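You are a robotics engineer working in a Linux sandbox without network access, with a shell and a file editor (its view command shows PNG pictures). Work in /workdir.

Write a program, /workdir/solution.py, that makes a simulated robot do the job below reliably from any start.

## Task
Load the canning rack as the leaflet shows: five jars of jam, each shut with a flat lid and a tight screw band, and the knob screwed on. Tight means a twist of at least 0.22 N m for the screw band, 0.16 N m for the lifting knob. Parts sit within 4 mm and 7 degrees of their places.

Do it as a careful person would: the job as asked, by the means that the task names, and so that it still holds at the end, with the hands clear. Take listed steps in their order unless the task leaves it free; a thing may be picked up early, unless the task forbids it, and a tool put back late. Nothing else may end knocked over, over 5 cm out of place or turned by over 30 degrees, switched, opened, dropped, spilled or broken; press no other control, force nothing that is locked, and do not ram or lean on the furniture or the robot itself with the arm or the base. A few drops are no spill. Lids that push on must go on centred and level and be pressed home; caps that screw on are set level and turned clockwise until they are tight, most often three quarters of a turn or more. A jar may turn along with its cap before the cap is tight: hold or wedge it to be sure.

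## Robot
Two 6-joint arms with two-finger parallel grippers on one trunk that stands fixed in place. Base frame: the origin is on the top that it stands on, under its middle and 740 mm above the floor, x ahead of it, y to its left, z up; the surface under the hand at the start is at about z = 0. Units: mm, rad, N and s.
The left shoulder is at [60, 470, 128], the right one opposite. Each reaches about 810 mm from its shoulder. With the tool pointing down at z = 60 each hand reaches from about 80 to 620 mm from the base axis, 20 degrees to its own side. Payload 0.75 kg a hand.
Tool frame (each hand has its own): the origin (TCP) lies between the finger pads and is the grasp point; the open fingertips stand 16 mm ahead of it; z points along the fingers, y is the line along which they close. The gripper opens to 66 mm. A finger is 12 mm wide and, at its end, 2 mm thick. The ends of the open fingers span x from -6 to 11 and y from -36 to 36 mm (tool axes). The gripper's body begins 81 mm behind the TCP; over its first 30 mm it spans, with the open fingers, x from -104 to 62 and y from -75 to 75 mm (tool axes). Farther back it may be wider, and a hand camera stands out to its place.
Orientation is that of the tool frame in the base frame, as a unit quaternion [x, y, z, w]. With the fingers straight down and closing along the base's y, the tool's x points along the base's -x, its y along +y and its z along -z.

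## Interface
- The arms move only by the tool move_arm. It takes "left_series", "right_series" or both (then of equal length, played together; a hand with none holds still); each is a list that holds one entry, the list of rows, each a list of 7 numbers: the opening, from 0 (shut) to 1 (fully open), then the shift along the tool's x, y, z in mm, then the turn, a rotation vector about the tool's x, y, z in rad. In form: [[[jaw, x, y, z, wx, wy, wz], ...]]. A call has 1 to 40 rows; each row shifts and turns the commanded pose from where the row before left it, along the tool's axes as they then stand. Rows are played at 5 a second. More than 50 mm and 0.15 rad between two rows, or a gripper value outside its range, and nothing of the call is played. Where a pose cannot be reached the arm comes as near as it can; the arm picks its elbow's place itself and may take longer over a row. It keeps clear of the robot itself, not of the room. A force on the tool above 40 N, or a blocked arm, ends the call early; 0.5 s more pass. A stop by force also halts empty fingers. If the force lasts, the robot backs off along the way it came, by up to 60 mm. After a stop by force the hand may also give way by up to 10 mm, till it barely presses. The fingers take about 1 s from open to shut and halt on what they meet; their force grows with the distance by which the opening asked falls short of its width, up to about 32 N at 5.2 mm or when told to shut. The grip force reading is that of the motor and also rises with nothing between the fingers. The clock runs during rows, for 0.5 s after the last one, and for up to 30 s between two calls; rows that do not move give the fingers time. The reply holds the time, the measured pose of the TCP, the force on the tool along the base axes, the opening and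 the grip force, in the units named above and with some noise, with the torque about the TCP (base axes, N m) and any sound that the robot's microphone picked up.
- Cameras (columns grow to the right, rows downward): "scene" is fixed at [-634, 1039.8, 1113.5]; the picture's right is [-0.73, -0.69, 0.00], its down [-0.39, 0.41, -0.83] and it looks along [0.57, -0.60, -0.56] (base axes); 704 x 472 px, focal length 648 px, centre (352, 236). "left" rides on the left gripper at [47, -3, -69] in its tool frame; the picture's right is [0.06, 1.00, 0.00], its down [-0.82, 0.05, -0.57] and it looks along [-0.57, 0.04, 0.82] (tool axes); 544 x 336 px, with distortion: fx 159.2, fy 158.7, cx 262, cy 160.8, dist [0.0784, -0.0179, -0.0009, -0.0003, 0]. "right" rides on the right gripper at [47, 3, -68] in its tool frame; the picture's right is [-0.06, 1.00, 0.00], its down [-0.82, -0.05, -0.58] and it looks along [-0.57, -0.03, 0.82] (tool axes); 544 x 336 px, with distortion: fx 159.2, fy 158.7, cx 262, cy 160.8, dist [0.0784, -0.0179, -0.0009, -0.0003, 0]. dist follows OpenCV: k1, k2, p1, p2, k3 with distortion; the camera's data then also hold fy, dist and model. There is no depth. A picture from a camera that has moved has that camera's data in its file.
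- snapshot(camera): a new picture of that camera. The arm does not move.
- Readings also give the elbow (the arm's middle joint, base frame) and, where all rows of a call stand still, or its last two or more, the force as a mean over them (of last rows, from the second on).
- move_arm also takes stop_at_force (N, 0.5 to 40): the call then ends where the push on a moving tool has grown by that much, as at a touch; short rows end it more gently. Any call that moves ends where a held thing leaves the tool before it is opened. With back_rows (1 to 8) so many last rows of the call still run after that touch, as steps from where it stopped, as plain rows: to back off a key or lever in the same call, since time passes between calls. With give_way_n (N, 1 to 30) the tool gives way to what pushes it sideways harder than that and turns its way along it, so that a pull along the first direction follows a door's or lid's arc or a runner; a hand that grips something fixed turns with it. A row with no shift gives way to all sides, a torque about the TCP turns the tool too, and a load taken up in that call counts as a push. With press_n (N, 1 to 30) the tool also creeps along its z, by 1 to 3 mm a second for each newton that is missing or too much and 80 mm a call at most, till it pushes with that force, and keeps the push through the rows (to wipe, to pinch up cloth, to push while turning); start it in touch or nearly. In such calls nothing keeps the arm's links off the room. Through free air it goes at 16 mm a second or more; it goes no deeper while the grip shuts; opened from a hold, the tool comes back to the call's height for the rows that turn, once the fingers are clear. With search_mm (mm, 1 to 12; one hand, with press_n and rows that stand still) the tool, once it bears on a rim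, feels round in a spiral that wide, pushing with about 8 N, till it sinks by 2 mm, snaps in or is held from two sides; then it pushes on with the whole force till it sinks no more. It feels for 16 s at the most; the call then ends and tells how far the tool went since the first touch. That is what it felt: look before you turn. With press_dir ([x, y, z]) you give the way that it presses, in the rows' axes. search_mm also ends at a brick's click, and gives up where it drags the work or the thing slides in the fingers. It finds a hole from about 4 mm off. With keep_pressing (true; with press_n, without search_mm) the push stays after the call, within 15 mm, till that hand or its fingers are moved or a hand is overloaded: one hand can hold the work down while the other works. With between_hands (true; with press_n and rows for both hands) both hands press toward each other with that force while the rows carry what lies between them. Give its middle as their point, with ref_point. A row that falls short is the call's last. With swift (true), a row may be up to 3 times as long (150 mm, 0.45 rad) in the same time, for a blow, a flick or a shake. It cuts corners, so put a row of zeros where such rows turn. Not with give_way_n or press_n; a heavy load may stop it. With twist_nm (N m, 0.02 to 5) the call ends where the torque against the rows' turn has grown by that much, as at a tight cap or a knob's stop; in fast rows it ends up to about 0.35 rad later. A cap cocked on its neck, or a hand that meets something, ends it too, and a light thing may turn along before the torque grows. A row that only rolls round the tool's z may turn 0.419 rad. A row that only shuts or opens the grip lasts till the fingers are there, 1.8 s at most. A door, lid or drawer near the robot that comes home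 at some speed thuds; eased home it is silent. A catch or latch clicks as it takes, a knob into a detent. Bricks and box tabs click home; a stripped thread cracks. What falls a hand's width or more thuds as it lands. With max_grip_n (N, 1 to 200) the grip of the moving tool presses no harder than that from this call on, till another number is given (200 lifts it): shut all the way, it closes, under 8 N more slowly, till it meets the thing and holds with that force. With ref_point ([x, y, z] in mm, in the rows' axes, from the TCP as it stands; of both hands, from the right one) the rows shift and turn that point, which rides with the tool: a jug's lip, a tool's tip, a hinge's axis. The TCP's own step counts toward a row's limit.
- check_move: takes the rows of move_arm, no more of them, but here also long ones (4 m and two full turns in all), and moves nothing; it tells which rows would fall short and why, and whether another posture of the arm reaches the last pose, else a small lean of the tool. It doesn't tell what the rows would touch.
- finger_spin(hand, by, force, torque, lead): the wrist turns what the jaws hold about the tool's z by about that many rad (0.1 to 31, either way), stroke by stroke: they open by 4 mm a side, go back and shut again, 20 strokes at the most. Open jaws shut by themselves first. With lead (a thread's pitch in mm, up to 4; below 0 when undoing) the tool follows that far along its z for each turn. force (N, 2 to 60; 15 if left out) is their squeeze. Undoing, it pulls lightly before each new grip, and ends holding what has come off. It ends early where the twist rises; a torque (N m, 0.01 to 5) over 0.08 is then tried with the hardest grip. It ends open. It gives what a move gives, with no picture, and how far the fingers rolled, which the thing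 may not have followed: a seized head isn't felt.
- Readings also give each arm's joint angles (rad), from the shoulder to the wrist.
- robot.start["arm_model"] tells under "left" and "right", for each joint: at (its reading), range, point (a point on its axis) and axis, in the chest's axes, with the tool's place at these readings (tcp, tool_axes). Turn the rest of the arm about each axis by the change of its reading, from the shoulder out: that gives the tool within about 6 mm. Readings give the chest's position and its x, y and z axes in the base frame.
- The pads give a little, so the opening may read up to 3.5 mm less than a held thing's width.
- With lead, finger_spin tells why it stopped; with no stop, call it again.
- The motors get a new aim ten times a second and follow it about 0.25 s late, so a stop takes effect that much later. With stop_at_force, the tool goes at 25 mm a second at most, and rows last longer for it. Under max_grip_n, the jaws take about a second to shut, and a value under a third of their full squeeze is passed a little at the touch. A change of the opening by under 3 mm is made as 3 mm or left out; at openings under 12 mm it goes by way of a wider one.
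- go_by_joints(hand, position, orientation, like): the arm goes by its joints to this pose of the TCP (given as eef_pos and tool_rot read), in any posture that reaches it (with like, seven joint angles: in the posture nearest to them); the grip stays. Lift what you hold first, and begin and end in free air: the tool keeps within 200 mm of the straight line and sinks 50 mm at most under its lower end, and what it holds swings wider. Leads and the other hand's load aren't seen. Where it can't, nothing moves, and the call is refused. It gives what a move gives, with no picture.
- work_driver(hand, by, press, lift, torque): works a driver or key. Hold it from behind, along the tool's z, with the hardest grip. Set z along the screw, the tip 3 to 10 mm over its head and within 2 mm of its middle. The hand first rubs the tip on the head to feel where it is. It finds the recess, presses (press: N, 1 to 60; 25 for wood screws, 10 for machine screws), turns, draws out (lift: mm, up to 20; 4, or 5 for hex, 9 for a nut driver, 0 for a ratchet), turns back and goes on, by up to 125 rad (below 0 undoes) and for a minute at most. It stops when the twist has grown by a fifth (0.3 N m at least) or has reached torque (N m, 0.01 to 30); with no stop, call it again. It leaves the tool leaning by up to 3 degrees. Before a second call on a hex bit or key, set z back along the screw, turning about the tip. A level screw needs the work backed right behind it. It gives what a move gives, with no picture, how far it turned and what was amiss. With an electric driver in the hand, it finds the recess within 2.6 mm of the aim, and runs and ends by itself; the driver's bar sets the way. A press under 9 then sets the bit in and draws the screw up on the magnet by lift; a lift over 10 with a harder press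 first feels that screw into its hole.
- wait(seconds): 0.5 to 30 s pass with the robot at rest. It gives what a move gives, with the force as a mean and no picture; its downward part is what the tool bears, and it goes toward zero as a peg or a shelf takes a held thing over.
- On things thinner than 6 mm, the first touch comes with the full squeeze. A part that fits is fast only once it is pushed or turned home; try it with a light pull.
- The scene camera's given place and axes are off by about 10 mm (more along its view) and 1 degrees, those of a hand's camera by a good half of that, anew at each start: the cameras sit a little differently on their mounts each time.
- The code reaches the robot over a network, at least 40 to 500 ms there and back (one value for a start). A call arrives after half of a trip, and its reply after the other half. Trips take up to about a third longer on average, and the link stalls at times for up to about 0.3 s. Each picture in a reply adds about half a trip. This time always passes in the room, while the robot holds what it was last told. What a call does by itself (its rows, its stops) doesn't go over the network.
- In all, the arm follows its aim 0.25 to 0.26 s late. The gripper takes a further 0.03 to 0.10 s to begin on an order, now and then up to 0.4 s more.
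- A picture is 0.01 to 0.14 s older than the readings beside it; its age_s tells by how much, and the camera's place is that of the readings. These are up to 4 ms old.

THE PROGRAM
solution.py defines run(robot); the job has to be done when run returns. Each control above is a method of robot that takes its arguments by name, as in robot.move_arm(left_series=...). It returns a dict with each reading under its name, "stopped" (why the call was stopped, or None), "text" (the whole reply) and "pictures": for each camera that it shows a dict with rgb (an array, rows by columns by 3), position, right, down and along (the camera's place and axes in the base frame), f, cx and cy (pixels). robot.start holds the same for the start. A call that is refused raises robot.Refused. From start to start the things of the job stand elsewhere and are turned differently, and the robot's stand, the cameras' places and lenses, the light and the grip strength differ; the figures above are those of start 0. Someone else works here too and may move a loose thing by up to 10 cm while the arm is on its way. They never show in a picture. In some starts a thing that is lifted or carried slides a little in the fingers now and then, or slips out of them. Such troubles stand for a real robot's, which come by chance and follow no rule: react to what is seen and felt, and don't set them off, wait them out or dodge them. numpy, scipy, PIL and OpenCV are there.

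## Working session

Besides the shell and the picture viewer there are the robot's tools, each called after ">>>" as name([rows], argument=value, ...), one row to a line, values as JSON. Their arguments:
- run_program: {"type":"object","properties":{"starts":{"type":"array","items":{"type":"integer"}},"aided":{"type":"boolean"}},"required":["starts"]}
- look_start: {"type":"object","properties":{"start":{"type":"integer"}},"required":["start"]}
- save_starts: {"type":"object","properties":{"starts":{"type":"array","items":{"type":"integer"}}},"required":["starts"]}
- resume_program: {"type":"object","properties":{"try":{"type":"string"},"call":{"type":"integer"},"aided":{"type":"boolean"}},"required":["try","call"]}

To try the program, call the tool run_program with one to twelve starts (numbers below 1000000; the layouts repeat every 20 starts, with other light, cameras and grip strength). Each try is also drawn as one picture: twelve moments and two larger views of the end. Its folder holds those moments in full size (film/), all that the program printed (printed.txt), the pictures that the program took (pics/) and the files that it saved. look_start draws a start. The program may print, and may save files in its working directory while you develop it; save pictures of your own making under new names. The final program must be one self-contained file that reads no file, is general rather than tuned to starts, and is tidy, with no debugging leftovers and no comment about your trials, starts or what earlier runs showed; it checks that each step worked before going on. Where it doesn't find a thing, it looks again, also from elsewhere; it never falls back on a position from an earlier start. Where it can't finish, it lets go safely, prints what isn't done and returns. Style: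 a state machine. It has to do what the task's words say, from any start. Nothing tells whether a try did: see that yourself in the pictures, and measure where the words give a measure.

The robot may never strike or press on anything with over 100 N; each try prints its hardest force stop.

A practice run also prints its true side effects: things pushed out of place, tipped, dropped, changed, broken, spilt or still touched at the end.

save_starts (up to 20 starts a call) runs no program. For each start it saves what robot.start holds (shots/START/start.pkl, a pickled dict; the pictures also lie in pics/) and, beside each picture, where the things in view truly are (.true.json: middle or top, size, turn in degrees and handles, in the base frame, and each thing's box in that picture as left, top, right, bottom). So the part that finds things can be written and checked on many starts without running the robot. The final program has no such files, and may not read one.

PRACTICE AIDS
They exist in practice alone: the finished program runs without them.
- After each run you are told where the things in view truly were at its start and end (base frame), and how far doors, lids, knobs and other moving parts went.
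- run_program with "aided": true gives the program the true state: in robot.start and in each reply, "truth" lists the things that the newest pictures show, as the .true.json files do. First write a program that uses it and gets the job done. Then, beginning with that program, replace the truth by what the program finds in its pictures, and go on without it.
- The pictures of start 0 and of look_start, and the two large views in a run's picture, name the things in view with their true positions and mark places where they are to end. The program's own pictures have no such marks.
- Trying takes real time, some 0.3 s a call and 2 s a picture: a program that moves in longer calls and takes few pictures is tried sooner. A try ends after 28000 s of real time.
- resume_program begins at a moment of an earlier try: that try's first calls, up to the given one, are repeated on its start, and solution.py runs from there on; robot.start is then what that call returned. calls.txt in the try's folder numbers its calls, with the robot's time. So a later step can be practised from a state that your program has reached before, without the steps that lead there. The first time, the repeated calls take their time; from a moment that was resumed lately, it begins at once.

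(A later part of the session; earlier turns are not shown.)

```bash
cd /workdir && cat dev/p1_base.py dev/p2_arm.py
```

```text
from collections import Counter, namedtuple
from copy import copy
from functools import cached_property
from itertools import product

import cv2
import numpy as np
from scipy import ndimage
from scipy.optimize import least_squares
from scipy.spatial import cKDTree
from scipy.spatial.transform import Rotation

# ---------------------------------------------------------------- geometry (mm, rad)

UP = np.array([0.0, 0.0, 1.0])


def unit(v):
    v = np.asarray(v, float)
    return v / (np.linalg.norm(v, axis=-1, keepdims=True) + 1e-12)


def rot(v):
    """The rotation matrix of a rotation vector."""
    return cv2.Rodrigues(np.asarray(v, float).reshape(3, 1))[0]


def rotvec(m):
    return Rotation.from_matrix(m).as_rotvec()


def frame(rotation=None, origin=(0.0, 0.0, 0.0)):
    pose = np.eye(4)
    if rotation is not None:
        pose[:3, :3] = rotation
    pose[:3, 3] = origin
    return pose


def inv(pose):
    return frame(pose[:3, :3].T, -pose[:3, :3].T @ pose[:3, 3])


def apply(pose, points):
    return np.asarray(points, float) @ pose[:3, :3].T + pose[:3, 3]


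def shifted(pose, by):
    return frame(pose[:3, :3], pose[:3, 3] + by)


def raised(pose, by):
    return shifted(pose, UP * by)


def nudged(pose, x):
    """The pose shifted by x[:3] and turned about its own origin by x[3:], in the outer axes."""
    return frame(rot(x[3:]) @ pose[:3, :3], pose[:3, 3] + x[:3])


def difference(pose, other):
    """The x for which nudged(other, x) is pose."""
    return np.r_[pose[:3, 3] - other[:3, 3], rotvec(pose[:3, :3] @ other[:3, :3].T)]


def swing(a, b):
    """The shortest rotation that takes direction a to direction b."""
    a, b = unit(a), unit(b)
    axis = np.cross(a, b)
    return rot(unit(axis) * np.arctan2(np.linalg.norm(axis), a @ b))


def angle(a, b):
    return float(np.arccos(np.clip(unit(a) @ unit(b), -1, 1)))


def apart(a, b):
    """The level distance between two poses."""
    return float(np.linalg.norm(a[:2, 3] - b[:2, 3]))


def upright(pose):
    return frame(swing(pose[:3, 2], UP) @ pose[:3, :3], pose[:3, 3])


def wrap(a):
    return (a + np.pi) % (2 * np.pi) - np.pi


def heading_of(v):
    return float(np.arctan2(v[1], v[0]))


def level(a):
    """The level unit vector of a heading."""
    return np.array([np.cos(a), np.sin(a), 0.0])


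def hand_axes(heading, lean=0.0):
    """Tool axes with the fingers down, the camera facing the heading and the fingers leant toward it."""
    return rot(UP * heading) @ rot([0, -lean, 0]) @ np.diag([-1.0, 1.0, -1.0])


def reaching(axes, point, place):
    """The tool's pose with these axes that has its own point at the place."""
    return frame(axes, place - axes @ point)


class Trouble(Exception):
    """A step did not work."""

# ---------------------------------------------------------------- the arms

JOINTS = [0, 1, 3, 4, 5, 6]
FULL_OPENING = 66.0
WEIGHTS = np.array([1, 1, 1, 200, 200, 200.0])
TRUST = np.array([0.004, 0.004, 0.004, 0.55, 0.55, 0.55])  # of the tool's readings, against those of the joints
STIFFNESS = np.array([43, 265, 227, 10.4, 37, 10.4])  # of the joints, N m per rad
FINE = [1, 3, 4]  # the shoulder, and the two joints that swing the fingers
ELBOW_ROOM = 45.0  # how far out beside its shoulder an elbow may go; there may be a wall


class Arm:
    """One arm. Poses are true ones: the joint readings plus offsets that the pictures give."""

    def __init__(self, robot, side):
        self.robot, self.side = robot, side
        model = robot.start["arm_model"][side]
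        chest = np.array(robot.start["chest position"])
        self.rest = np.array(model["at"])[JOINTS]
        self.limits = np.array(model["range"])[JOINTS]
        self.pivots = np.array(model["point"])[JOINTS] + chest
        self.axes = unit(np.array(model["axis"])[JOINTS])
        self.tool = frame(rot(rotvec(np.array(model["tool_axes"]).T)), np.array(model["tcp"]) + chest)
        self.shoulder = self.pivots[1]
        self.roll_sign = np.sign(self.axes[5] @ self.tool[:3, 2])
        self.offsets = np.zeros(6)
        self.jaw = 1.0
        self.read(robot.start)
        self.aim = self.q + self.lag(self.q).mean(0)

    # ---- kinematics

    def forward(self, q):
        """The tool's pose and Jacobian at these joint angles."""
        turn, shift = np.eye(3), np.zeros(3)
        axes, pivots = np.empty((6, 3)), np.empty((6, 3))
        for j in range(6):
            axes[j], pivots[j] = turn @ self.axes[j], turn @ self.pivots[j] + shift
            turn = turn @ rot(self.axes[j] * (q[j] - self.rest[j]))
            shift = pivots[j] - turn @ self.pivots[j]
        pose = frame(turn, shift) @ self.tool
        return pose, np.vstack([np.cross(axes, pose[:3, 3] - pivots).T, axes.T])

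    def solve(self, pose, q):
        """The joint angles near q that give the pose, or None."""
        q = np.array(q, float)
        for _ in range(30):
            now, jacobian = self.forward(q)
            error = difference(pose, now) * WEIGHTS
            if np.linalg.norm(error) < 0.01:
                return q
            jacobian = jacobian * WEIGHTS[:, None]
            step = np.linalg.solve(jacobian.T @ jacobian + 4 * np.eye(6), jacobian.T @ error)
            q += step * min(1.0, 0.4 / (np.abs(step).max() + 1e-9))
        return None

    def wrist(self, pose):
        """The wrist's place, from the shoulder."""
        return pose[:3, 3] - 200 * pose[:3, 2] - self.shoulder

    def elbow_out(self, q):
        """How far the elbow stands out beside the shoulder, where it leans back."""
        waist = rot(self.axes[0] * (q[0] - self.rest[0]))
        elbow = waist @ rot(self.axes[1] * (q[1] - self.rest[1])) @ (self.pivots[2] - self.shoulder)
        return elbow[1] * np.sign(self.shoulder[1]) if elbow[:2] @ (waist @ self.wrist(self.tool))[:2] < 0 else 0.0

    def allows(self, q, margin):
        return q is not None and bool((np.abs(q - self.offsets - self.limits.mean(1)) < np.ptp(self.limits, axis=1) / 2 - margin).all())

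    def posture(self, pose, bend=1):
        """The elbow-up joint angles for a pose, with the wrist bent down (1) or up (-1); None if out of easy reach."""
        wrist = self.wrist(pose)
        if np.linalg.norm(wrist) > 590 or np.hypot(*wrist[:2]) < 135:
            return None
        q = self.rest * [0, 1, 1, 0, 1, 0]
        q[0] = self.axes[0, 2] * wrap(heading_of(wrist) - heading_of(self.wrist(self.forward(q)[0])))
        q = self.solve(frame(hand_axes(heading_of(wrist)), self.shoulder + wrist - 200 * UP), q)
        if q is None or self.elbow_out(q) > ELBOW_ROOM:
            return None
        hanging, jacobian = self.forward(q)
        forearm = jacobian[3:, 3]
        was, now = unit(np.cross(forearm, hanging[:3, 2])), bend * unit(np.cross(forearm, pose[:3, 2]))
        q[3] += np.arctan2(np.cross(was, now) @ forearm, was @ now)
        q[4] = bend * angle(forearm, pose[:3, 2])
        q[5] = wrap(q[5] + self.roll_sign * difference(pose, self.forward(q)[0])[3:] @ pose[:3, 2])
        q = self.solve(pose, q)
        return q if self.allows(q, 0.08) else None

    def inched(self, q, point, place):
        """The joint angles that take a point of the tool to the place by the fine joints alone."""
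        q = np.array(q)
        for _ in range(4):
            pose, jacobian = self.forward(q)
            slopes = jacobian[:3] + np.cross(jacobian[3:].T, pose[:3, :3] @ point).T
            q[FINE] += np.linalg.solve(slopes[:, FINE], place - apply(pose, point))
        return q

    def lag(self, q):
        """How far each joint's aim lies from the joint while it moves up (row 0) or down (row 1)."""
        far = np.hypot(*self.wrist(self.forward(q)[0])[:2]) - 238
        return 1e-3 * np.array([[2.3, -0.7 - 0.018 * far, -1.0, 3.3, 4.3, 2.5],
                                [-2.3, -14.0 - 0.081 * far, -16.0, -3.3, -3.5, -2.5]])

    # ---- readings

    def read(self, reply):
        self.reply = reply
        q = np.array(reply[self.side + "_joint angles"])[JOINTS]
        told = frame(Rotation.from_quat(reply[self.side + "_tool_rot"]).as_matrix(), reply[self.side + "_eef_pos"])
        pose, jacobian = self.forward(q)
        weighted = jacobian.T * TRUST ** 2
        self.q = q + np.linalg.solve(weighted @ jacobian + np.eye(6), weighted @ difference(told, pose))
        self.width = float(reply[self.side + "_width"])
        self.twist = float(-told[:3, 2] @ reply[self.side + "_moment"])

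    @property
    def pose(self):
        return self.forward(self.q + self.offsets)[0]

    # ---- rows

    def still(self, count):
        return [[self.jaw, 0, 0, 0, 0, 0, 0]] * count

    def steer(self, aim):
        """The rows that take the joints' aim there."""
        start, rows = self.forward(self.aim)[0], []
        gap = difference(self.forward(aim)[0], start)
        count = int(max(1, np.ceil(np.linalg.norm(gap[:3]) / 49), np.ceil(np.linalg.norm(gap[3:]) / 0.148)))
        for i in range(count):
            leg = inv(nudged(start, gap * i / count)) @ nudged(start, gap * (i + 1) / count)
            rows.append([self.jaw, *leg[:3, 3], *rotvec(leg[:3, :3])])
        self.aim = aim
        return rows

    def roll(self, by, step=0.4):
        """The rows that turn the last joint alone, clockwise for the hand."""
        count = int(max(1, np.ceil(abs(by) / step)))
        self.aim = self.aim + [0, 0, 0, 0, 0, self.roll_sign * by]
        return [[self.jaw, 0, 0, 0, 0, 0, by / count]] * count

    def bear(self, weight):
        """The rows that make the tool, where it stands, press down with this force; 0 eases it."""
        yields = -self.forward(self.q + self.offsets)[1][2] * weight / 1000 / STIFFNESS
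        up, down = self.lag(self.q)
        return self.steer(self.q + yields + (up + down) / 2 + np.clip(yields / 0.004, -1, 1) * (up - down) / 2)

    def play(self, rows, **options):
        """Plays the rows; tells whether the arm went all the way."""
        for first in range(0, len(rows), 40):
            series = [[[float(v) for v in row] for row in rows[first:first + 40]]]
            self.read(self.robot.move_arm(**{self.side + "_series": series}, **options))
            stopped = self.reply["stopped"] or "out of reach" in self.reply["text"]
            if stopped:
                break
        if stopped or np.abs(self.aim - self.q).max() > 0.13:
            up, down = self.q + self.lag(self.q)
            self.aim = np.clip(self.q, down, up)
            return False
        return True

    def set_jaw(self, width, **options):
        self.jaw = float(np.clip(width / FULL_OPENING, 0, 1))
        self.play(self.still(3), **options)

    # ---- moves

    def track(self, poses, step):
        """Joint readings, one set a row, along straight lines through the poses."""
        q, here, track = self.q + self.offsets, self.pose, []
        room = max(ELBOW_ROOM + 6, self.elbow_out(q) + 1)
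        for pose, stride in zip(poses, np.broadcast_to(step, len(poses))):
            gap = difference(pose, here)
            count = int(max(1, np.ceil(np.linalg.norm(gap[:3]) / stride), np.ceil(np.linalg.norm(gap[3:]) / 0.12)))
            for i in range(1, count + 1):
                q = self.solve(nudged(here, gap * i / count), q)
                if not self.allows(q, 0) or self.elbow_out(q) > room:
                    raise Trouble(f"the {self.side} arm can't reach {np.round(pose[:3, 3])}")
                track.append(q - self.offsets)
            here = pose
        return track

    def follow(self, track, free=True, settle=2):
        """Through these joint readings, aiming each joint ahead by its sag and friction.

        In free air, what the joints then lag by corrects the aim, and a move that ends early is trouble.
        """
        rows, start, q, way = [], self.q, self.q, np.zeros(6)
        for goal in track:
            moves = np.abs(goal - q) > 5e-4
            way, q = np.where(moves, np.sign(goal - q), way), np.where(moves, goal, q)
            up, down = q + self.lag(q)
            rows += self.steer(np.where(way > 0, up, np.where(way < 0, down, np.clip(self.aim, down, up))))
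        if not self.play(rows + self.still(settle)) and free:
            raise Trouble(f"the {self.side} arm stopped on its way: {self.reply['stopped'] or 'it fell short'}")
        if free and settle:
            up, down = self.q + self.lag(self.q)
            slid = (way != 0) & ((np.abs(self.q - start) > 8e-4) | ((q - self.q) * way > 0))
            self.aim = np.where(slid, self.aim + 0.85 * (np.where(way > 0, up, down) - self.aim), self.aim)

    def move(self, *poses, step=30.0, free=True, settle=2):
        """Along straight lines through the poses."""
        self.follow(self.track(poses, step), free, settle)

    def inch(self, point, place, free=True):
        """Takes a point of the tool a short way down to the place. No big joint turns round, so friction spoils little."""
        start = apply(self.pose, point)
        shares = np.linspace(0, 1, int(np.linalg.norm(place - start) / 5) + 2)[1:]
        self.follow([self.inched(self.q + self.offsets, point, start + t * (place - start)) - self.offsets for t in shares], free)

    def way_to(self, pose, count):
        """So many poses on the way to a far one, by an even change of the joints."""
        start, goal = self.q + self.offsets, self.posture(pose)
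        if goal is None:
            raise Trouble(f"the {self.side} arm can't reach {np.round(pose[:3, 3])}")
        return [self.forward(start + (goal - start) * t)[0] for t in np.linspace(0, 1, count + 1)[1:]]

    def swing_to(self, q):
        """By the joints to another posture, in free air."""
        if q is None:
            raise Trouble(f"the {self.side} arm has no posture for its next place")
        aim = q - self.offsets + self.lag(q).mean(0)
        pose = self.forward(aim)[0]
        self.read(self.robot.go_by_joints(hand=self.side, position=pose[:3, 3].tolist(), like=np.insert(aim, 2, 0).tolist(),
                                          orientation=Rotation.from_matrix(pose[:3, :3]).as_quat().tolist()))
        self.aim = aim
        if np.abs(aim - self.q).max() > 0.13:
            self.aim = self.q
            raise Trouble(f"the {self.side} arm didn't get into its posture")

    def settle_at(self, pose, within=0.7, step=15.0):
        """Moves to the pose and takes out what is left of the error."""
        for _ in range(3):
            self.move(pose, step=step)
            if np.linalg.norm(difference(pose, self.pose) * [1, 1, 0.6, 60, 60, 30]) < within:
                break
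```

```bash
cd /workdir && cat dev/p3_view.py
```

```text
# ---------------------------------------------------------------- pictures

# A finger's outline in the tool frame, with y counted from the inner face: far edge, tip, near edge.
FINGER = np.array([[[-2.28, 0, 15.85], [-26.96, 6.89, -52.07]],
                   [[-2.28, 0, 15.85], [7.48, 0, 15.87]],
                   [[7.48, 1.78, 15.87], [17.83, 24.64, -35.95]]])
WOOD_HUES = np.array([0.23, -0.31])


def blur(image, sigma):
    return cv2.GaussianBlur(image, (0, 0), sigma)


def sample(image, uv):
    """The image's values at pixel places."""
    flat = np.asarray(uv, np.float32).reshape(-1, 2)
    padded = np.resize(flat, (-(-max(len(flat), 1) // 256), 256, 2))
    values = cv2.remap(image, padded, None, cv2.INTER_LINEAR, borderMode=cv2.BORDER_REPLICATE)
    return values.reshape(-1, *image.shape[2:])[:len(flat)].reshape(uv.shape[:-1] + image.shape[2:])


def fit(residual, x, spread, scale=0.5, rounds=4):
    """Robust Gauss-Newton for residuals in pixels; x is drawn toward 0 with the given spread."""
    x, spread = np.array(x, float), np.asarray(spread, float)
    for _ in range(rounds):
        r = residual(x)
        slopes = np.stack([(residual(x + e * 1e-3) - r) * 1e3 for e in np.diag(spread)], 1)
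        weighted = slopes.T / (scale ** 2 + r ** 2)
        x -= spread * np.linalg.solve(weighted @ slopes + np.eye(len(x)), weighted @ r + x / spread)
    return x


def steepest(profiles, steps, reach):
    """Where each profile (sampled every half pixel) rises most within reach, and by how much."""
    rise = profiles[:, 4:] - profiles[:, :-4]
    places = steps[2:-2]
    best = np.where(np.abs(places) <= reach, rise * (1 - 0.3 * (places / reach) ** 2), -np.inf).argmax(1)
    near = np.clip(best[:, None] + np.arange(-3, 4), 0, len(places) - 1)
    weights = np.maximum(np.take_along_axis(rise, near, 1), 0) ** 3 + 1e-12
    return (weights * places[near]).sum(1) / weights.sum(1), rise[np.arange(len(rise)), best]


def across(uv, normals, reach):
    """Pixel places along each normal, and their distances."""
    steps = np.arange(-np.ceil(reach) - 2.5, np.ceil(reach) + 2.6, 0.5)
    return uv[:, None] + steps[:, None] * normals[:, None], steps


def camera_pose(picture):
    axes = np.array([picture["right"], picture["down"], picture["along"]]).T
    return frame(rot(rotvec(axes)), picture["position"])


class View:
    """A picture of a hand's camera, with the tool's pose and the camera's place on the tool."""

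    def __init__(self, picture, tool, mount, width, cast=(0.0, 0.0)):
        self.rgb = blur(picture["rgb"].astype(np.float32), 0.5)
        self.grey = self.rgb.mean(2)
        self.size = np.array(self.grey.shape[::-1])
        self.focal = np.array([picture["f"], picture.get("fy", picture["f"])])
        self.centre = np.array([picture["cx"], picture["cy"]]) - 0.5
        self.dist = picture.get("dist", np.zeros(5))
        self.tool, self.mount, self.width, self.cast = tool, mount, width, cast
        self.free = self.beside_fingers()

    @property
    def pose(self):
        return self.tool @ self.mount

    @property
    def eye(self):
        return self.pose[:3, 3]

    @cached_property
    def hues(self):
        """How much redder and how much bluer than green each pixel is, less the camera's cast."""
        red, green, blue = np.log(blur(self.rgb, 0.7) + 3).transpose(2, 0, 1)
        return red - green - self.cast[0], blue - green - self.cast[1]

    def wood_cast(self):
        """The camera's cast, from the hues of the wooden top."""
        wood = np.dstack(self.hues)[self.colours["wood"] * self.free > 0.9]
        return self.cast + np.median(wood, 0) - WOOD_HUES if len(wood) > 2000 else self.cast

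    @cached_property
    def colours(self):
        """For each colour of the job, 1 at the pixels that have it."""
        red, blue = self.hues
        wood = (red > 0.0) & (red < 0.6) & (blue < -0.14) & (red + blue > -0.25)
        teal = (red < -0.13) & (red + blue < -0.1) & (blue > -0.16)
        light = self.grey / np.percentile(self.grey[self.free > 0], 40)
        jam = (red > 0.3) & (red + blue > 0.27)
        masks = {"jam": jam, "glossy jam": jam | ((light > 1.2) & (red > 0.15) & (red + blue > 0.09)),
                 "steel": (red + blue > -0.07) & (red < 0.22) & (blue > -0.14) & (self.grey > 50),
                 "gold": (blue < -0.16) & (red + blue < -0.16),
                 "black": (light < 0.58) & (red + blue > -0.1) & (red < 0.3),
                 "wood": wood, "table": wood | teal}
        return {name: blur(mask.astype(np.float32), 0.7) for name, mask in masks.items()}

    def pixels(self, local):
        """Pixel places of points in the camera's frame."""
        k1, k2, p1, p2 = self.dist[:4]
        depth = np.maximum(local[..., 2], 1.0)
        x, y = local[..., 0] / depth, local[..., 1] / depth
        r2 = np.minimum(x * x + y * y, 3.6)
        gain = 1 + r2 * (k1 + r2 * k2)
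        return np.stack([x * gain + 2 * p1 * x * y + p2 * (r2 + 2 * x * x),
                         y * gain + p1 * (r2 + 2 * y * y) + 2 * p2 * x * y], -1) * self.focal + self.centre

    def project(self, points, pose=None):
        """Pixel places of points in the base frame, or in the frame of the given pose."""
        return self.pixels(apply(inv(self.pose) if pose is None else inv(self.pose) @ pose, points))

    def rays(self, uv):
        local = np.concatenate([(uv - self.centre) / self.focal, np.ones(uv.shape[:-1] + (1,))], -1)
        for _ in range(8):
            local[..., :2] += 0.9 * (uv - self.pixels(local)) / self.focal
        return unit(local @ self.pose[:3, :3].T)

    def on_plane(self, uv, height, pose=np.eye(4)):
        """Where the pixels' rays meet the plane at this height, in the frame of the pose."""
        eye, rays = apply(inv(pose), self.eye), self.rays(uv) @ pose[:3, :3]
        return eye + rays * ((height - eye[2]) / np.minimum(rays[..., 2:], -1e-3))

    def beside_fingers(self):
        """1 for the pixels that show neither the fingers nor the picture's border."""
        free = np.zeros(self.grey.shape, np.uint8)
        free[3:-3, 3:-3] = 1
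        shares = np.linspace(0, 1.15, 12)[:, None]
        far, _, near = FINGER[:, :1] + shares * (FINGER[:, 1:] - FINGER[:, :1])
        for side in (1, -1):
            outline = (np.vstack([far[::-1], FINGER[1, 1:], near]) + [0, self.width / 2, 0]) * [1, side, 1]
            uv = self.project(outline, self.tool)
            edge = self.centre[0] + side * 900
            uv = np.vstack([uv, [[edge, uv[-1, 1] - 25], [edge, 900], [uv[0, 0], 900]]])
            cv2.fillPoly(free, [uv.round().astype(np.int32)], 0)
        return cv2.erode(free, np.ones((5, 5), np.uint8)).astype(np.float32)

    def hide(self, pose, radius, height):
        """Leaves out the pixels that a round thing with its top at this pose covers."""
        circle = radius * np.array([level(a) for a in np.linspace(0, 2 * np.pi, 24)])
        uv = self.project(np.vstack([circle, circle - height * UP]), pose)
        self.free = cv2.fillConvexPoly(self.free.copy(), cv2.convexHull(uv.round().astype(np.int32)), 0.0)

    def shows(self, uv):
        return sample(self.free, uv) > 0.9

    def plan(self, image, low, high, height, cell, pose=None):
        """The image as seen from above on a level plane: values, visibility and the cells' places."""
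        x, y = np.meshgrid(np.arange(low[0], high[0], cell), np.arange(low[1], high[1], cell), indexing="ij")
        points = np.stack([x, y, np.full(x.shape, float(height))], -1)
        uv = self.project(points, pose)
        return sample(image, uv), self.shows(uv), points


def find_mount(views, nominal):
    """The camera's true place on the tool, from the outlines of the fingers; None if they don't fit."""
    shares = [np.linspace(0.08, 0.92, 24), np.linspace(0.25, 0.75, 4), np.linspace(0.08, 0.85, 24)]
    line = np.vstack([a + t[:, None] * (b - a) for (a, b), t in zip(FINGER, shares)])
    ahead = np.vstack([np.tile(unit(b - a), (len(t), 1)) for (a, b), t in zip(FINGER, shares)])
    outward = np.r_[np.full(24, -1.0), np.ones(28)]
    spread = np.array([6, 6, 10, 0.01, 0.01, 0.01])

    def mount(x):
        return nominal @ frame(rot(x[3:]), x[:3])

    def outline(view, x):
        points = np.stack([line, line + ahead]) + [0, view.width / 2, 0]
        uv, beyond = view.pixels(apply(inv(mount(x)), np.concatenate([points, points * [1, -1, 1]], 1)))
        return uv, unit(beyond - uv)[:, ::-1] * [1, -1] * np.r_[outward, -outward][:, None]

    def contrast(x, gap):
        total = 0.0
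        for view, soft in zip(views, softened):
            uv, normals = outline(view, x)
            total += np.clip(sample(soft, uv + gap * normals) - sample(soft, uv - gap * normals), -0.3, 0.6).mean()
        return total

    def misfit(x):
        return np.concatenate([((outline(view, x)[0] - uv) * normals).sum(1)[ok] for view, uv, normals, ok in edges])

    softened = [np.log(blur(view.grey, 1.5) + 5) for view in views]
    draws, x = np.random.default_rng(0), np.zeros(6)
    for count, width, gap in ((500, 0.85, 8), (300, 0.3, 5), (200, 0.1, 3)):
        x = max([x, *(x + draws.normal(size=(count, 6)) * spread * width)], key=lambda v: contrast(v, gap))
    for reach in (8, 5, 3, 2.5):
        edges = []
        for view in views:
            uv, normals = outline(view, x)
            places, steps = across(uv, normals, reach)
            profiles = sample(view.grey, places)
            rough = steepest(np.log(profiles + 10), steps, reach)[0]
            uv = uv + rough[:, None] * normals
            places, steps = across(uv, normals, 1.5)
            offsets, rise = steepest(sample(view.grey, places), steps, 1.5)
            inside = ((uv > 3) & (uv < view.size - 4)).all(1)
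            edges.append((view, uv + offsets[:, None] * normals, normals, inside & (rise > 8)))
        x = fit(misfit, x, spread, 0.4)
    return mount(x) if (np.abs(misfit(x)) < 0.6).sum() > 50 * len(views) else None


# ---------------------------------------------------------------- the rack

PLATE_RADIUS, PLATE_TOP, HOLE_PITCH = 101.0, 6.0, 12.0
HOLES = np.array([HOLE_PITCH * (k + 4 / 3) * level(2 * np.pi * i / count) + PLATE_TOP * UP
                  for k, count in enumerate((8, 14, 20, 27, 33, 39, 46)) for i in range(count)])
HOLE_TREE = cKDTree(HOLES)
LOOKALIKE = 0.955  # a turn of the plate after which its outer holes lie nearly as before


def dark_spots(view, low, high, pose=None):
    """Pixel places of the hole-sized dark spots at the height of the rack's plate."""
    shade, seen, points = view.plan(np.log(view.grey + 5), low, high, PLATE_TOP, 0.75, pose)
    spots = blur(shade, 4.0) - blur(shade, 1.7)
    i, j = np.nonzero(((spots == ndimage.maximum_filter(spots, 9)) & (spots > 0.09) & seen)[2:-2, 2:-2])
    i, j = i + 2, j + 2
    top, before, after = spots[i, j], np.stack([spots[i - 1, j], spots[i, j - 1]]), np.stack([spots[i + 1, j], spots[i, j + 1]])
    places = points[i, j]
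    places[:, :2] += (0.375 * (after - before) / (2 * top - after - before + 1e-9)).T
    return view.project(places, pose)


def match_holes(view, uv, rack, spread, gates=(3.5, 2.0, 1.2)):
    """Fits the rack's pose to the dark spots; gives it and the number of holes that match."""
    x = np.zeros(6)
    for gate in gates:
        gaps, which = HOLE_TREE.query(view.on_plane(uv, PLATE_TOP, nudged(rack, x)))
        near = gaps < gate
        if near.sum() < 8:
            return rack, 0
        x = fit(lambda v: (view.project(HOLES[which[near]], nudged(rack, v)) - uv[near]).ravel(), x, spread, gate / 4, 3)
    rack = nudged(rack, x)
    return rack, int((HOLE_TREE.query(view.on_plane(uv, PLATE_TOP, rack))[0] < 0.9).sum())


def search_rack(view, low, high):
    """The rack's pose from the pattern of its holes, looked for in a stretch of the top; or None."""
    uv = dark_spots(view, np.subtract(low, PLATE_RADIUS), np.add(high, PLATE_RADIUS))
    red, green, blue = sample(blur(view.rgb, 3), uv).T
    uv = uv[(red < 1.35 * blue) & (green < 1.25 * red)]
    if len(uv) < 40:
        return None
    spots = view.on_plane(uv, PLATE_TOP)[:, :2]
    tree = cKDTree(spots)
    regular = (np.abs(tree.query(spots, 5)[0][:, 1:] - 13) < 4.5).sum(1) >= 3
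    if regular.sum() < 25:
        return None
    middle = spots[regular][np.argmax(cKDTree(spots[regular]).query_ball_point(spots[regular], 70, return_length=True))]
    for _ in range(4):
        middle = spots[regular & (np.linalg.norm(spots - middle, axis=1) < 110)].mean(0)
    near = np.linalg.norm(spots - middle, axis=1) < 135
    uv, spots = uv[near], spots[near]
    centres = middle + np.stack(np.meshgrid(*[np.arange(-50, 50.1, 1.25)] * 2), -1).reshape(-1, 2)
    rounds = np.linalg.norm(spots - centres[:, None], axis=2) / HOLE_PITCH
    scales = np.arange(0.92, 1.081, 0.02)
    scores = np.array([(np.cos(2 * np.pi * (rounds * s - 4 / 3)) * (rounds * s < 7.9)).sum(1) for s in scales])
    scores[scores < ndimage.maximum_filter(scores.reshape(-1, 81, 81), 3).reshape(scores.shape)] = 0
    spread = np.array([15, 15, 15, 0.06, 0.06, 0.06])
    best, most = None, 39
    for s, c in zip(*np.unravel_index(np.argsort(-scores, axis=None)[:4], scores.shape)):
        start = frame(origin=view.eye + scales[s] * (np.r_[centres[c], 0] - view.eye))

        def off_circle(x):
            radii = np.hypot(*view.on_plane(uv, PLATE_TOP, nudged(start, x))[:, :2].T) / HOLE_PITCH - 4 / 3
            return HOLE_PITCH * (radii - np.clip(np.round(radii), 0, 6))

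        rack = nudged(start, fit(off_circle, np.zeros(6), spread, 1.0, 6))
        places = view.on_plane(uv, PLATE_TOP, rack)
        turns = [rot(UP * a) for a in np.radians(np.arange(0, 360, 0.75))]
        turn = max(turns, key=lambda t: np.exp(-HOLE_TREE.query(places @ t)[0] ** 2 / 4).sum())
        rack, count = match_holes(view, uv, rack @ frame(turn), spread)
        if count > most:
            best, most = rack, count
        if count > 0.7 * len(uv):
            break
    if best is None:
        return None
    return max((track_rack(view, best @ frame(rot(UP * LOOKALIKE * k))) for k in (0, 1, -1, 2, -2)), key=lambda f: f[1])[0]


def track_rack(view, rack, spread=(6, 6, 6, 0.03, 0.03, 0.03)):
    """The rack's pose near a known one, and the number of holes that bear it out."""
    uv = dark_spots(view, (-102, -102), (102, 102), rack)
    return match_holes(view, uv, rack, spread)


def likely_racks(view, near, reach=115.0, cell=1.5):
    """Level poses of the rack round a place for which most dark spots fall on holes, even where jars hide many."""
    uv = dark_spots(view, near - reach - PLATE_RADIUS, near + reach + PLATE_RADIUS)
    spots = view.on_plane(uv, PLATE_TOP)[:, :2] - (near - reach)
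    size, peaks = int(2 * reach / cell), []
    for turn in np.radians(np.arange(360)):
        cells = np.floor((spots[:, None] - (HOLES @ rot(UP * turn).T)[:, :2]) / cell).astype(int).reshape(-1, 2)
        cells = cells[((cells >= 0) & (cells < size)).all(1)]
        votes = blur(np.bincount(cells @ [size, 1], minlength=size * size).reshape(size, size).astype(np.float32), 0.8)
        peaks.append((votes.max(), turn, np.unravel_index(votes.argmax(), votes.shape)))
    return [frame(rot(UP * turn), [*(near - reach + cell * np.add(place, 0.5)), 0]) for _, turn, place in sorted(peaks)[-8:]]
```

```bash
cd /workdir && cat dev/p4_things.py
```

```text
# ---------------------------------------------------------------- jars, lids, bands and the knob

RADIAL = np.array([level(a) for a in np.linspace(0, 2 * np.pi, 72, endpoint=False)])
OPPONENT = np.array([[0.17, 1.0, 0.35], [0.17, -1.0, 0.35], [0.17, 0.0, -0.7]])
MAT_TOP = 8.0
FAR_SIDE = 540.0  # beyond it stand the leaflet, with its pictures of the things, and maybe a wall


class Kind:
    """A round thing. Its pose has the origin in the middle of its top and z up its axis.

    Each ring of its outline is (radius, height, side, inner, tint). Side 1 is the arc toward the
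    camera and -1 the far one; an inner ring is seen against what lies inside it; tint is 1 where the
    kind's colour is on the thing's own side of the ring and -1 where it is on the other.
    """

    def __init__(self, name, width, height, top, slant, colour, face, rings):
        self.name, self.width, self.height, self.top, self.slant = name, width, height, top, slant
        self.colour, self.face, self.rings = colour, face, np.array(rings, float)

    def outline(self, view, pose):
        """Points of the outline that the view shows, their pixels, the way into the thing and their tints."""
        eye = apply(inv(pose), view.eye)
        radius, height, side, inner, _ = self.rings.T[:, :, None]
        points = radius[..., None] * RADIAL + height[..., None] * UP
        sight = unit(eye - points)
        shown = (sight * RADIAL).sum(2) * side > 0.03
        for k in np.flatnonzero(inner):
            passing = points + sight * ((height[k] - height) / sight[..., 2])[..., None]
            blocked = (inner > 0) & (np.hypot(passing[..., 0], passing[..., 1]) > radius[k] - 0.3)
            blocked[k] = False
            shown &= ~blocked
        ring, place = np.nonzero(shown)
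        points, inward = points[shown], RADIAL[place] * (2 * inner[ring] - 1)
        uv = view.project(points, pose)
        normals = unit(view.project(points + np.cross(UP, inward), pose) - uv)[:, ::-1] * [1, -1]
        normals *= np.sign(((view.project(points + inward, pose) - uv) * normals).sum(1))[:, None]
        clear = view.shows(uv - 3 * normals) & view.shows(uv)
        return points[clear], uv[clear], normals[clear], self.rings[ring[clear], 4]


JAR = Kind("jar", 55, 66, 72, 0.17, "glossy jam", (0, 17), [(21.5, -8.9, -1, 1, -1), (20.9, 0, 1, 1, -1), (24.4, 0.2, -1, 0, 0)])
LID = Kind("lid", 50, 5, 19, 0.05, "steel", (0, 23), [(25.05, 0, -1, 0, 1), (25.1, -0.5, 1, 0, 1)])
BAND = Kind("band", 57, 15, 21, 0.15, "gold", (21, 28), [(28.6, -0.5, -1, 0, 1), (20.5, -0.5, 1, 1, 1), (28.1, -15.8, 1, 0, 1)])
KNOB = Kind("knob", 32, 26, 26, 0.05, "black", (0, 14), [(15.7, -2.2, -1, 0, 1), (15.7, -13.6, 1, 0, 1)])
SEAL = Kind("upturned lid", 50, 4, 10, 0.15, "jam", (20, 27), [(25.05, -1.5, -1, 0, 1), (25.1, -3, 1, 0, 1), (21.2, -1.5, 1, 1, 1)])
CUP = Kind("upturned band", 57, 15, 21, 0.15, "gold", (21, 28),
           [(28.2, -0.3, -1, 0, 1), (26.2, 0, 1, 1, 1), (20.5, -14.5, -1, 1, 1), (20.5, -14.5, 1, 1, 1), (28.6, -15, 1, 0, 1)])
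UPTURNED = {LID: SEAL, BAND: CUP}
LYING = {KNOB: 1.71, JAR: np.pi / 2}  # the tilt of one that rests on its side
MIDDLE = {KNOB: 7.0, JAR: 33.0}  # how far below its top a fallen one is gripped


def hull(*rings):
    """Points of a convex round part, from its (radius, height) rings."""
    return np.vstack([radius * RADIAL[::3] + height * UP for radius, height in rings])


KNOB_PARTS = [hull((13.5, 0), (15.5, -2), (15.5, -12), (8, -17)), hull((8, -17), (8, -26))]  # head and stem
JAR_PARTS = [hull((24.5, -63)), hull((24.5, -62), (24.5, -16)), hull((24.5, -15), (24.5, 0)), hull((20, -4))]  # foot, jam, neck, mouth


def colour_edges(view, uv, normals, reach):
    """Where the colour first leaves the background's, along each normal; and whether it does so clearly."""
    for span, softness in ((reach, 12.0), (1.0, 1e3)):
        places, steps = across(uv, normals, span)
        colours = sample(view.rgb, places) @ OPPONENT
        gap = np.linalg.norm(colours - colours[:, :3].mean(1, keepdims=True), axis=2)
        offsets, rise = steepest(gap * softness / (gap + softness), steps, span)
        uv = uv + offsets[:, None] * normals
    return uv, rise > 3.0


def search_outline(kind, views, guess, spread):
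    """The nudge of the guess, out of many random ones, that lays the outline on the strongest edges."""
    draws, middle, scatter = np.random.default_rng(0), np.zeros(6), np.diag(spread ** 2)
    for gap in (4.0, 3.0, 2.5, 2.0, 1.5):
        tries = draws.multivariate_normal(middle, scatter, 250)
        turns = Rotation.from_rotvec(tries[:, 3:]).as_matrix() @ guess[:3, :3]
        scores = -0.004 * ((tries / spread) ** 2).sum(1)
        for view in views:
            points, _, normals, tints = kind.outline(view, nudged(guess, middle))
            uv = view.project(points @ turns.transpose(0, 2, 1) + (guess[:3, 3] + tries[:, :3])[:, None])
            within, without = uv + gap * normals, uv - gap * normals
            contrast = np.linalg.norm((sample(view.rgb, within) - sample(view.rgb, without)) @ OPPONENT, axis=2)
            colour = view.colours[kind.colour]
            marks = contrast / (contrast + 20) + 0.5 * tints * (sample(colour, within) - sample(colour, without))
            scores += marks.sum(1) / max(len(points), 20) / len(views)
        best = tries[np.argsort(-scores)[:20]]
        middle, scatter = best.mean(0), 1.5 * np.cov(best.T) + np.diag((0.04 * spread) ** 2)
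    return middle


def fit_thing(kind, views, guess, spread, search=True):
    """The pose near the guess that fits the outline in these views, and the share of the outline that bears it out."""
    spread = np.r_[spread, 1e-6]
    x = search_outline(kind, views, guess, spread) if search else np.zeros(6)

    def misfit(x):
        pose = nudged(guess, x)
        return np.concatenate([((view.project(points, pose) - uv) * normals).sum(1) for view, points, uv, normals in edges])

    for reach in (3, 2, 1.5):
        edges, count = [], 0
        for view in views:
            points, uv, normals, _ = kind.outline(view, nudged(guess, x))
            uv, clear = colour_edges(view, uv, normals, reach)
            edges.append((view, points[clear], uv[clear], normals[clear]))
            count += len(points)
        if count < 25:
            return guess, 0.0
        x = fit(misfit, x, spread, 0.25 * reach, 3)
    return nudged(guess, x), float((np.abs(misfit(x)) < 0.7).sum() / max(count, 45))


def fit_standing(kind, view, guess, spread, slant):
    """Fits a thing that may stand tilted. One view can feign a tilt, so an upright fit goes first if it is as good."""
    straight = fit_thing(kind, [view], upright(guess), [spread, spread, spread, 0.02, 0.02])
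    tilted = fit_thing(kind, [view], guess, [spread, spread, spread, slant, slant])
    return tilted if tilted[1] > straight[1] + 0.04 and angle(tilted[0][:3, 2], UP) < 0.55 else straight


def dark_edges(view, middle):
    """Seen from above round a place: cells whose sum over a shape is the length of its outline that is dark within."""
    shade, seen, _ = view.plan(np.log(view.grey + 5), middle - 36, middle + 35.5, middle[2], 1.0)
    slopes = np.array(np.gradient(blur(shade, 1.2))) * seen
    slopes /= np.linalg.norm(slopes, axis=0) + 0.03
    return np.gradient(slopes[0], axis=0) + np.gradient(slopes[1], axis=1)


def tilted_axes(tilt, way):
    """The axes of a thing whose top is tilted toward a heading."""
    return rot(tilt * np.cross(UP, level(way)))


def paint(parts, pose, eye, middle, size):
    """Seen from above round a place: for each cell, the number (from 1) of the part that the eye sees there, or 0."""
    shape = np.zeros((size, size), np.uint8)
    sights = [apply(pose, part) - eye for part in parts]
    for k in np.argsort([-np.linalg.norm(rays.mean(0)) for rays in sights]):
        cells = (eye + sights[k] * (middle[2] - eye[2]) / sights[k][:, 2:] - middle + size / 2)[:, 1::-1]
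        cv2.fillConvexPoly(shape, cv2.convexHull((16 * cells).astype(np.int32)), int(k) + 1, shift=4)
    return shape


def best_rest(match, middle, depth, starts, spread, rounds):
    """The pose that matches best, and how well, by a random search from each (tilt, way); its middle lies at this depth."""
    def pose_of(x):
        return reaching(tilted_axes(*x[3:]), -depth * UP, middle + x[:3])

    draws, fits = np.random.default_rng(0), []
    for tilt, way in starts:
        x = np.array([0, 0, 0, tilt, way])
        for width in np.geomspace(1, 0.1, rounds):
            x = max([x, *(x + width * np.array(spread) * draws.normal(size=(30, 5)))], key=lambda v: match(pose_of(v)))
        fits.append((pose_of(x), match(pose_of(x)) - 0.01 * tilt))
    return max(fits, key=lambda f: f[1])


def fit_knob(views, middle):
    """The pose of the knob near a place, whichever way up it rests, and the share of its outline that shows there."""
    patches, several = [(view.eye, dark_edges(view, middle)) for view in views], len(views) > 1

    def match(pose):
        shapes = [(paint(KNOB_PARTS, pose, eye, middle, len(edges)) > 0, edges) for eye, edges in patches]
        return np.mean([edges[shape].sum() / (3.8 * np.sqrt(shape.sum() + 50)) for shape, edges in shapes])

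    starts = [(0, 0), (np.pi, 0), *product((1.1, LYING[KNOB]), np.arange(0, 6, np.pi / 4))]
    return best_rest(match, middle, 10, starts, [5, 5, 4 * several, 0, 0.4], 24 if several else 4)


def jar_marks(view, middle):
    """Seen from above round a place: how each cell speaks for the background and for each part of a jar."""
    jam, seen, _ = view.plan(view.colours["glossy jam"], middle - 60, middle + 59.5, middle[2], 1.0)
    blue = view.plan(np.log(view.rgb[..., 2] + 5), middle - 60, middle + 59.5, middle[2], 1.0)[0]
    pale = np.clip((blue - np.median(blue[jam < 0.5])) / 0.3, 0, 1)
    return seen * np.array([0 * jam, jam / 2, 2 * jam - 1, pale * (1 - jam) - jam, 2 * jam - 1])


def fit_fallen_jar(views, middle):
    """The pose of a jar that lies or leans near a place, and how much of it the colours bear out."""
    patches, several = [(view.eye, jar_marks(view, middle)) for view in views], len(views) > 1

    def match(pose):
        shapes = [(paint(JAR_PARTS, pose, eye, middle, marks.shape[1]), marks) for eye, marks in patches]
        return np.mean([np.take_along_axis(marks, shape[None], 0).sum() for shape, marks in shapes]) / 2800

    starts = product((0.7, LYING[JAR]), np.arange(0, 6, np.pi / 3))
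    return best_rest(match, middle, JAR.height / 2, starts, [7, 7, 5 * several, 0.15 * several, 0.4], 20 if several else 6)


def resting(kind, place, tilt, way):
    """The pose of a jar or the knob at rest on a place, with its top tilted toward a heading."""
    axes = tilted_axes(tilt, way)
    points = np.vstack(KNOB_PARTS) if kind is KNOB else hull((kind.width / 2, 0), (kind.width / 2, -kind.height))
    return frame(axes, place + MIDDLE[kind] * axes[:, 2] * [1, 1, 0] - (points @ axes[2]).min() * UP)


def disc(inside, outside, cell):
    steps = np.arange(-np.ceil(outside / cell), np.ceil(outside / cell) + 1) * cell
    radii = np.hypot(*np.meshgrid(steps, steps))
    kernel = ((radii >= inside) & (radii <= outside)).astype(np.float32)
    return kernel / kernel.sum()


def likely_places(kind, view, low, high, height):
    """Places at this height where a patch of the kind's colour and size shows, the best first."""
    colour, seen, points = view.plan(view.colours[kind.colour], np.subtract(low, 40), np.add(high, 40), height, 2.0)
    seen = (seen & (np.linalg.norm((points - view.eye)[..., :2], axis=2) < 1.7 * (view.eye[2] - height))).astype(np.float32)

    def share(inside, outside):
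        kernel = disc(inside, outside, 2.0)
        shown = cv2.filter2D(seen, -1, kernel, borderType=cv2.BORDER_CONSTANT)
        return cv2.filter2D(colour * seen, -1, kernel, borderType=cv2.BORDER_CONSTANT) / (shown + 0.02), shown

    inside, outside = kind.face
    score, shown = share(inside, outside)
    score = score - 0.8 * share(outside + 5, outside + 10)[0] - (0.3 * share(0, inside - 7)[0] if inside else 0)
    score = blur(np.where(shown > 0.7, score, 0), 1.0)
    peaks = (score == ndimage.maximum_filter(score, 11)) & (score > 0.3)
    places = points[peaks][np.argsort(-score[peaks])]
    return [p for p in places if (p[:2] > low).all() and (p[:2] < high).all()][:12]


def share_of(view, colour, pose, radii):
    """How much of these circles round the pose's origin has the colour, of what the view shows of them."""
    uv = view.project(RADIAL * np.reshape(radii, (-1, 1, 1)), pose).reshape(-1, 2)
    shown = view.shows(uv)
    return float(sample(view.colours[colour], uv)[shown].sum() / max(shown.sum(), 1))


def face_share(kind, view, pose):
    inside, outside = kind.face
    return share_of(view, kind.colour, pose, np.linspace(inside + 1.5, outside - 3, 3))


def is_there(kind, view, pose, quality):
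    """Tells whether a fit bears a thing out. Glare may take the colour of its face."""
    return pose[2, 3] > kind.height - 7 and (quality > 0.85 or (quality > 0.6 and face_share(kind, view, pose) > 0.3))


def shows_underside(shape, view, pose):
    """Tells whether a view shows a lid's seal round its steel boss, or a band's shaded groove in place of its even flange."""
    if shape is SEAL:
        return face_share(SEAL, view, pose) > 0.4 and share_of(view, "steel", pose, [5, 10, 15]) > 0.5
    shades = np.log(sample(view.grey, view.project(RADIAL * np.arange(23, 28).reshape(-1, 1, 1), pose)) + 5)
    return face_share(CUP, view, pose) > 0.6 and np.ptp(shades, axis=0).mean() > 0.36


def fit_either_way(kind, view, guess):
    """Fits a thing that may lie upside down: the shape that it shows, its pose and how well that fits."""
    pose, quality = fit_standing(kind, view, guess, 2.5, 0.07)
    if kind is LID or (kind is BAND and shows_underside(CUP, view, pose)):
        other, rival = fit_standing(UPTURNED[kind], view, guess, 3, 0.12)
        if rival > 0.5 and shows_underside(UPTURNED[kind], view, other):
            return UPTURNED[kind], other, rival
    return kind, pose, quality


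def find_things(kind, view, low, high, *guesses):
    """The things of a kind that the view shows at the guesses or in a stretch of the table: (pose, quality) each."""
    found, heights = [], [kind.top, kind.height] if kind is LID else [kind.top]  # a lid may have fallen off its stand
    places = [place for height in heights for place in likely_places(kind, view, low, high, height)]
    for place in places + [guess[:3, 3] for guess in guesses]:
        if any(np.linalg.norm(pose[:3, 3] - place) < 0.6 * kind.width for pose, _ in found):
            continue
        if kind is KNOB:
            pose, quality = fit_knob([view], place - 6 * UP)
            pose = frame(origin=[*apply(pose, -7 * UP)[:2], kind.top])
        else:
            pose, quality = fit_standing(kind, view, frame(origin=place), 4, kind.slant)
        if quality < 0.6 or not kind.height - 8 < pose[2, 3] < kind.top + 14 or (kind is not KNOB and face_share(kind, view, pose) < 0.4):
            continue
        if kind is SEAL and not shows_underside(SEAL, view, pose):
            continue
        table = share_of(view, "table", frame(origin=pose[:3, 3]), kind.width / 2 + np.array([10, 18]))
        unmistakable = kind is SEAL or (kind is KNOB and quality > 0.68)
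        if table > 0.8 or (pose[0, 3] < FAR_SIDE and (table > 0.35 or unmistakable)):
            found.append((pose, quality))
    return found


def find_fallen_jars(view, low, high):
    """The middles of the jars in a stretch of the table that the view shows and that aren't left out of it."""
    found = []
    for place in likely_places(JAR, view, low, high, MAT_TOP + JAR.width / 2)[:4]:
        pose, quality = fit_fallen_jar([view], place)
        middle = apply(pose, -MIDDLE[JAR] * UP)
        print('    fallen?', middle, pose[:3, 2], '%.2f' % quality)  #dbg
        if quality > 0.6 and middle[0] < FAR_SIDE and all(np.linalg.norm(middle - other) > 45 for other in found):
            found.append(middle)
    return found
```

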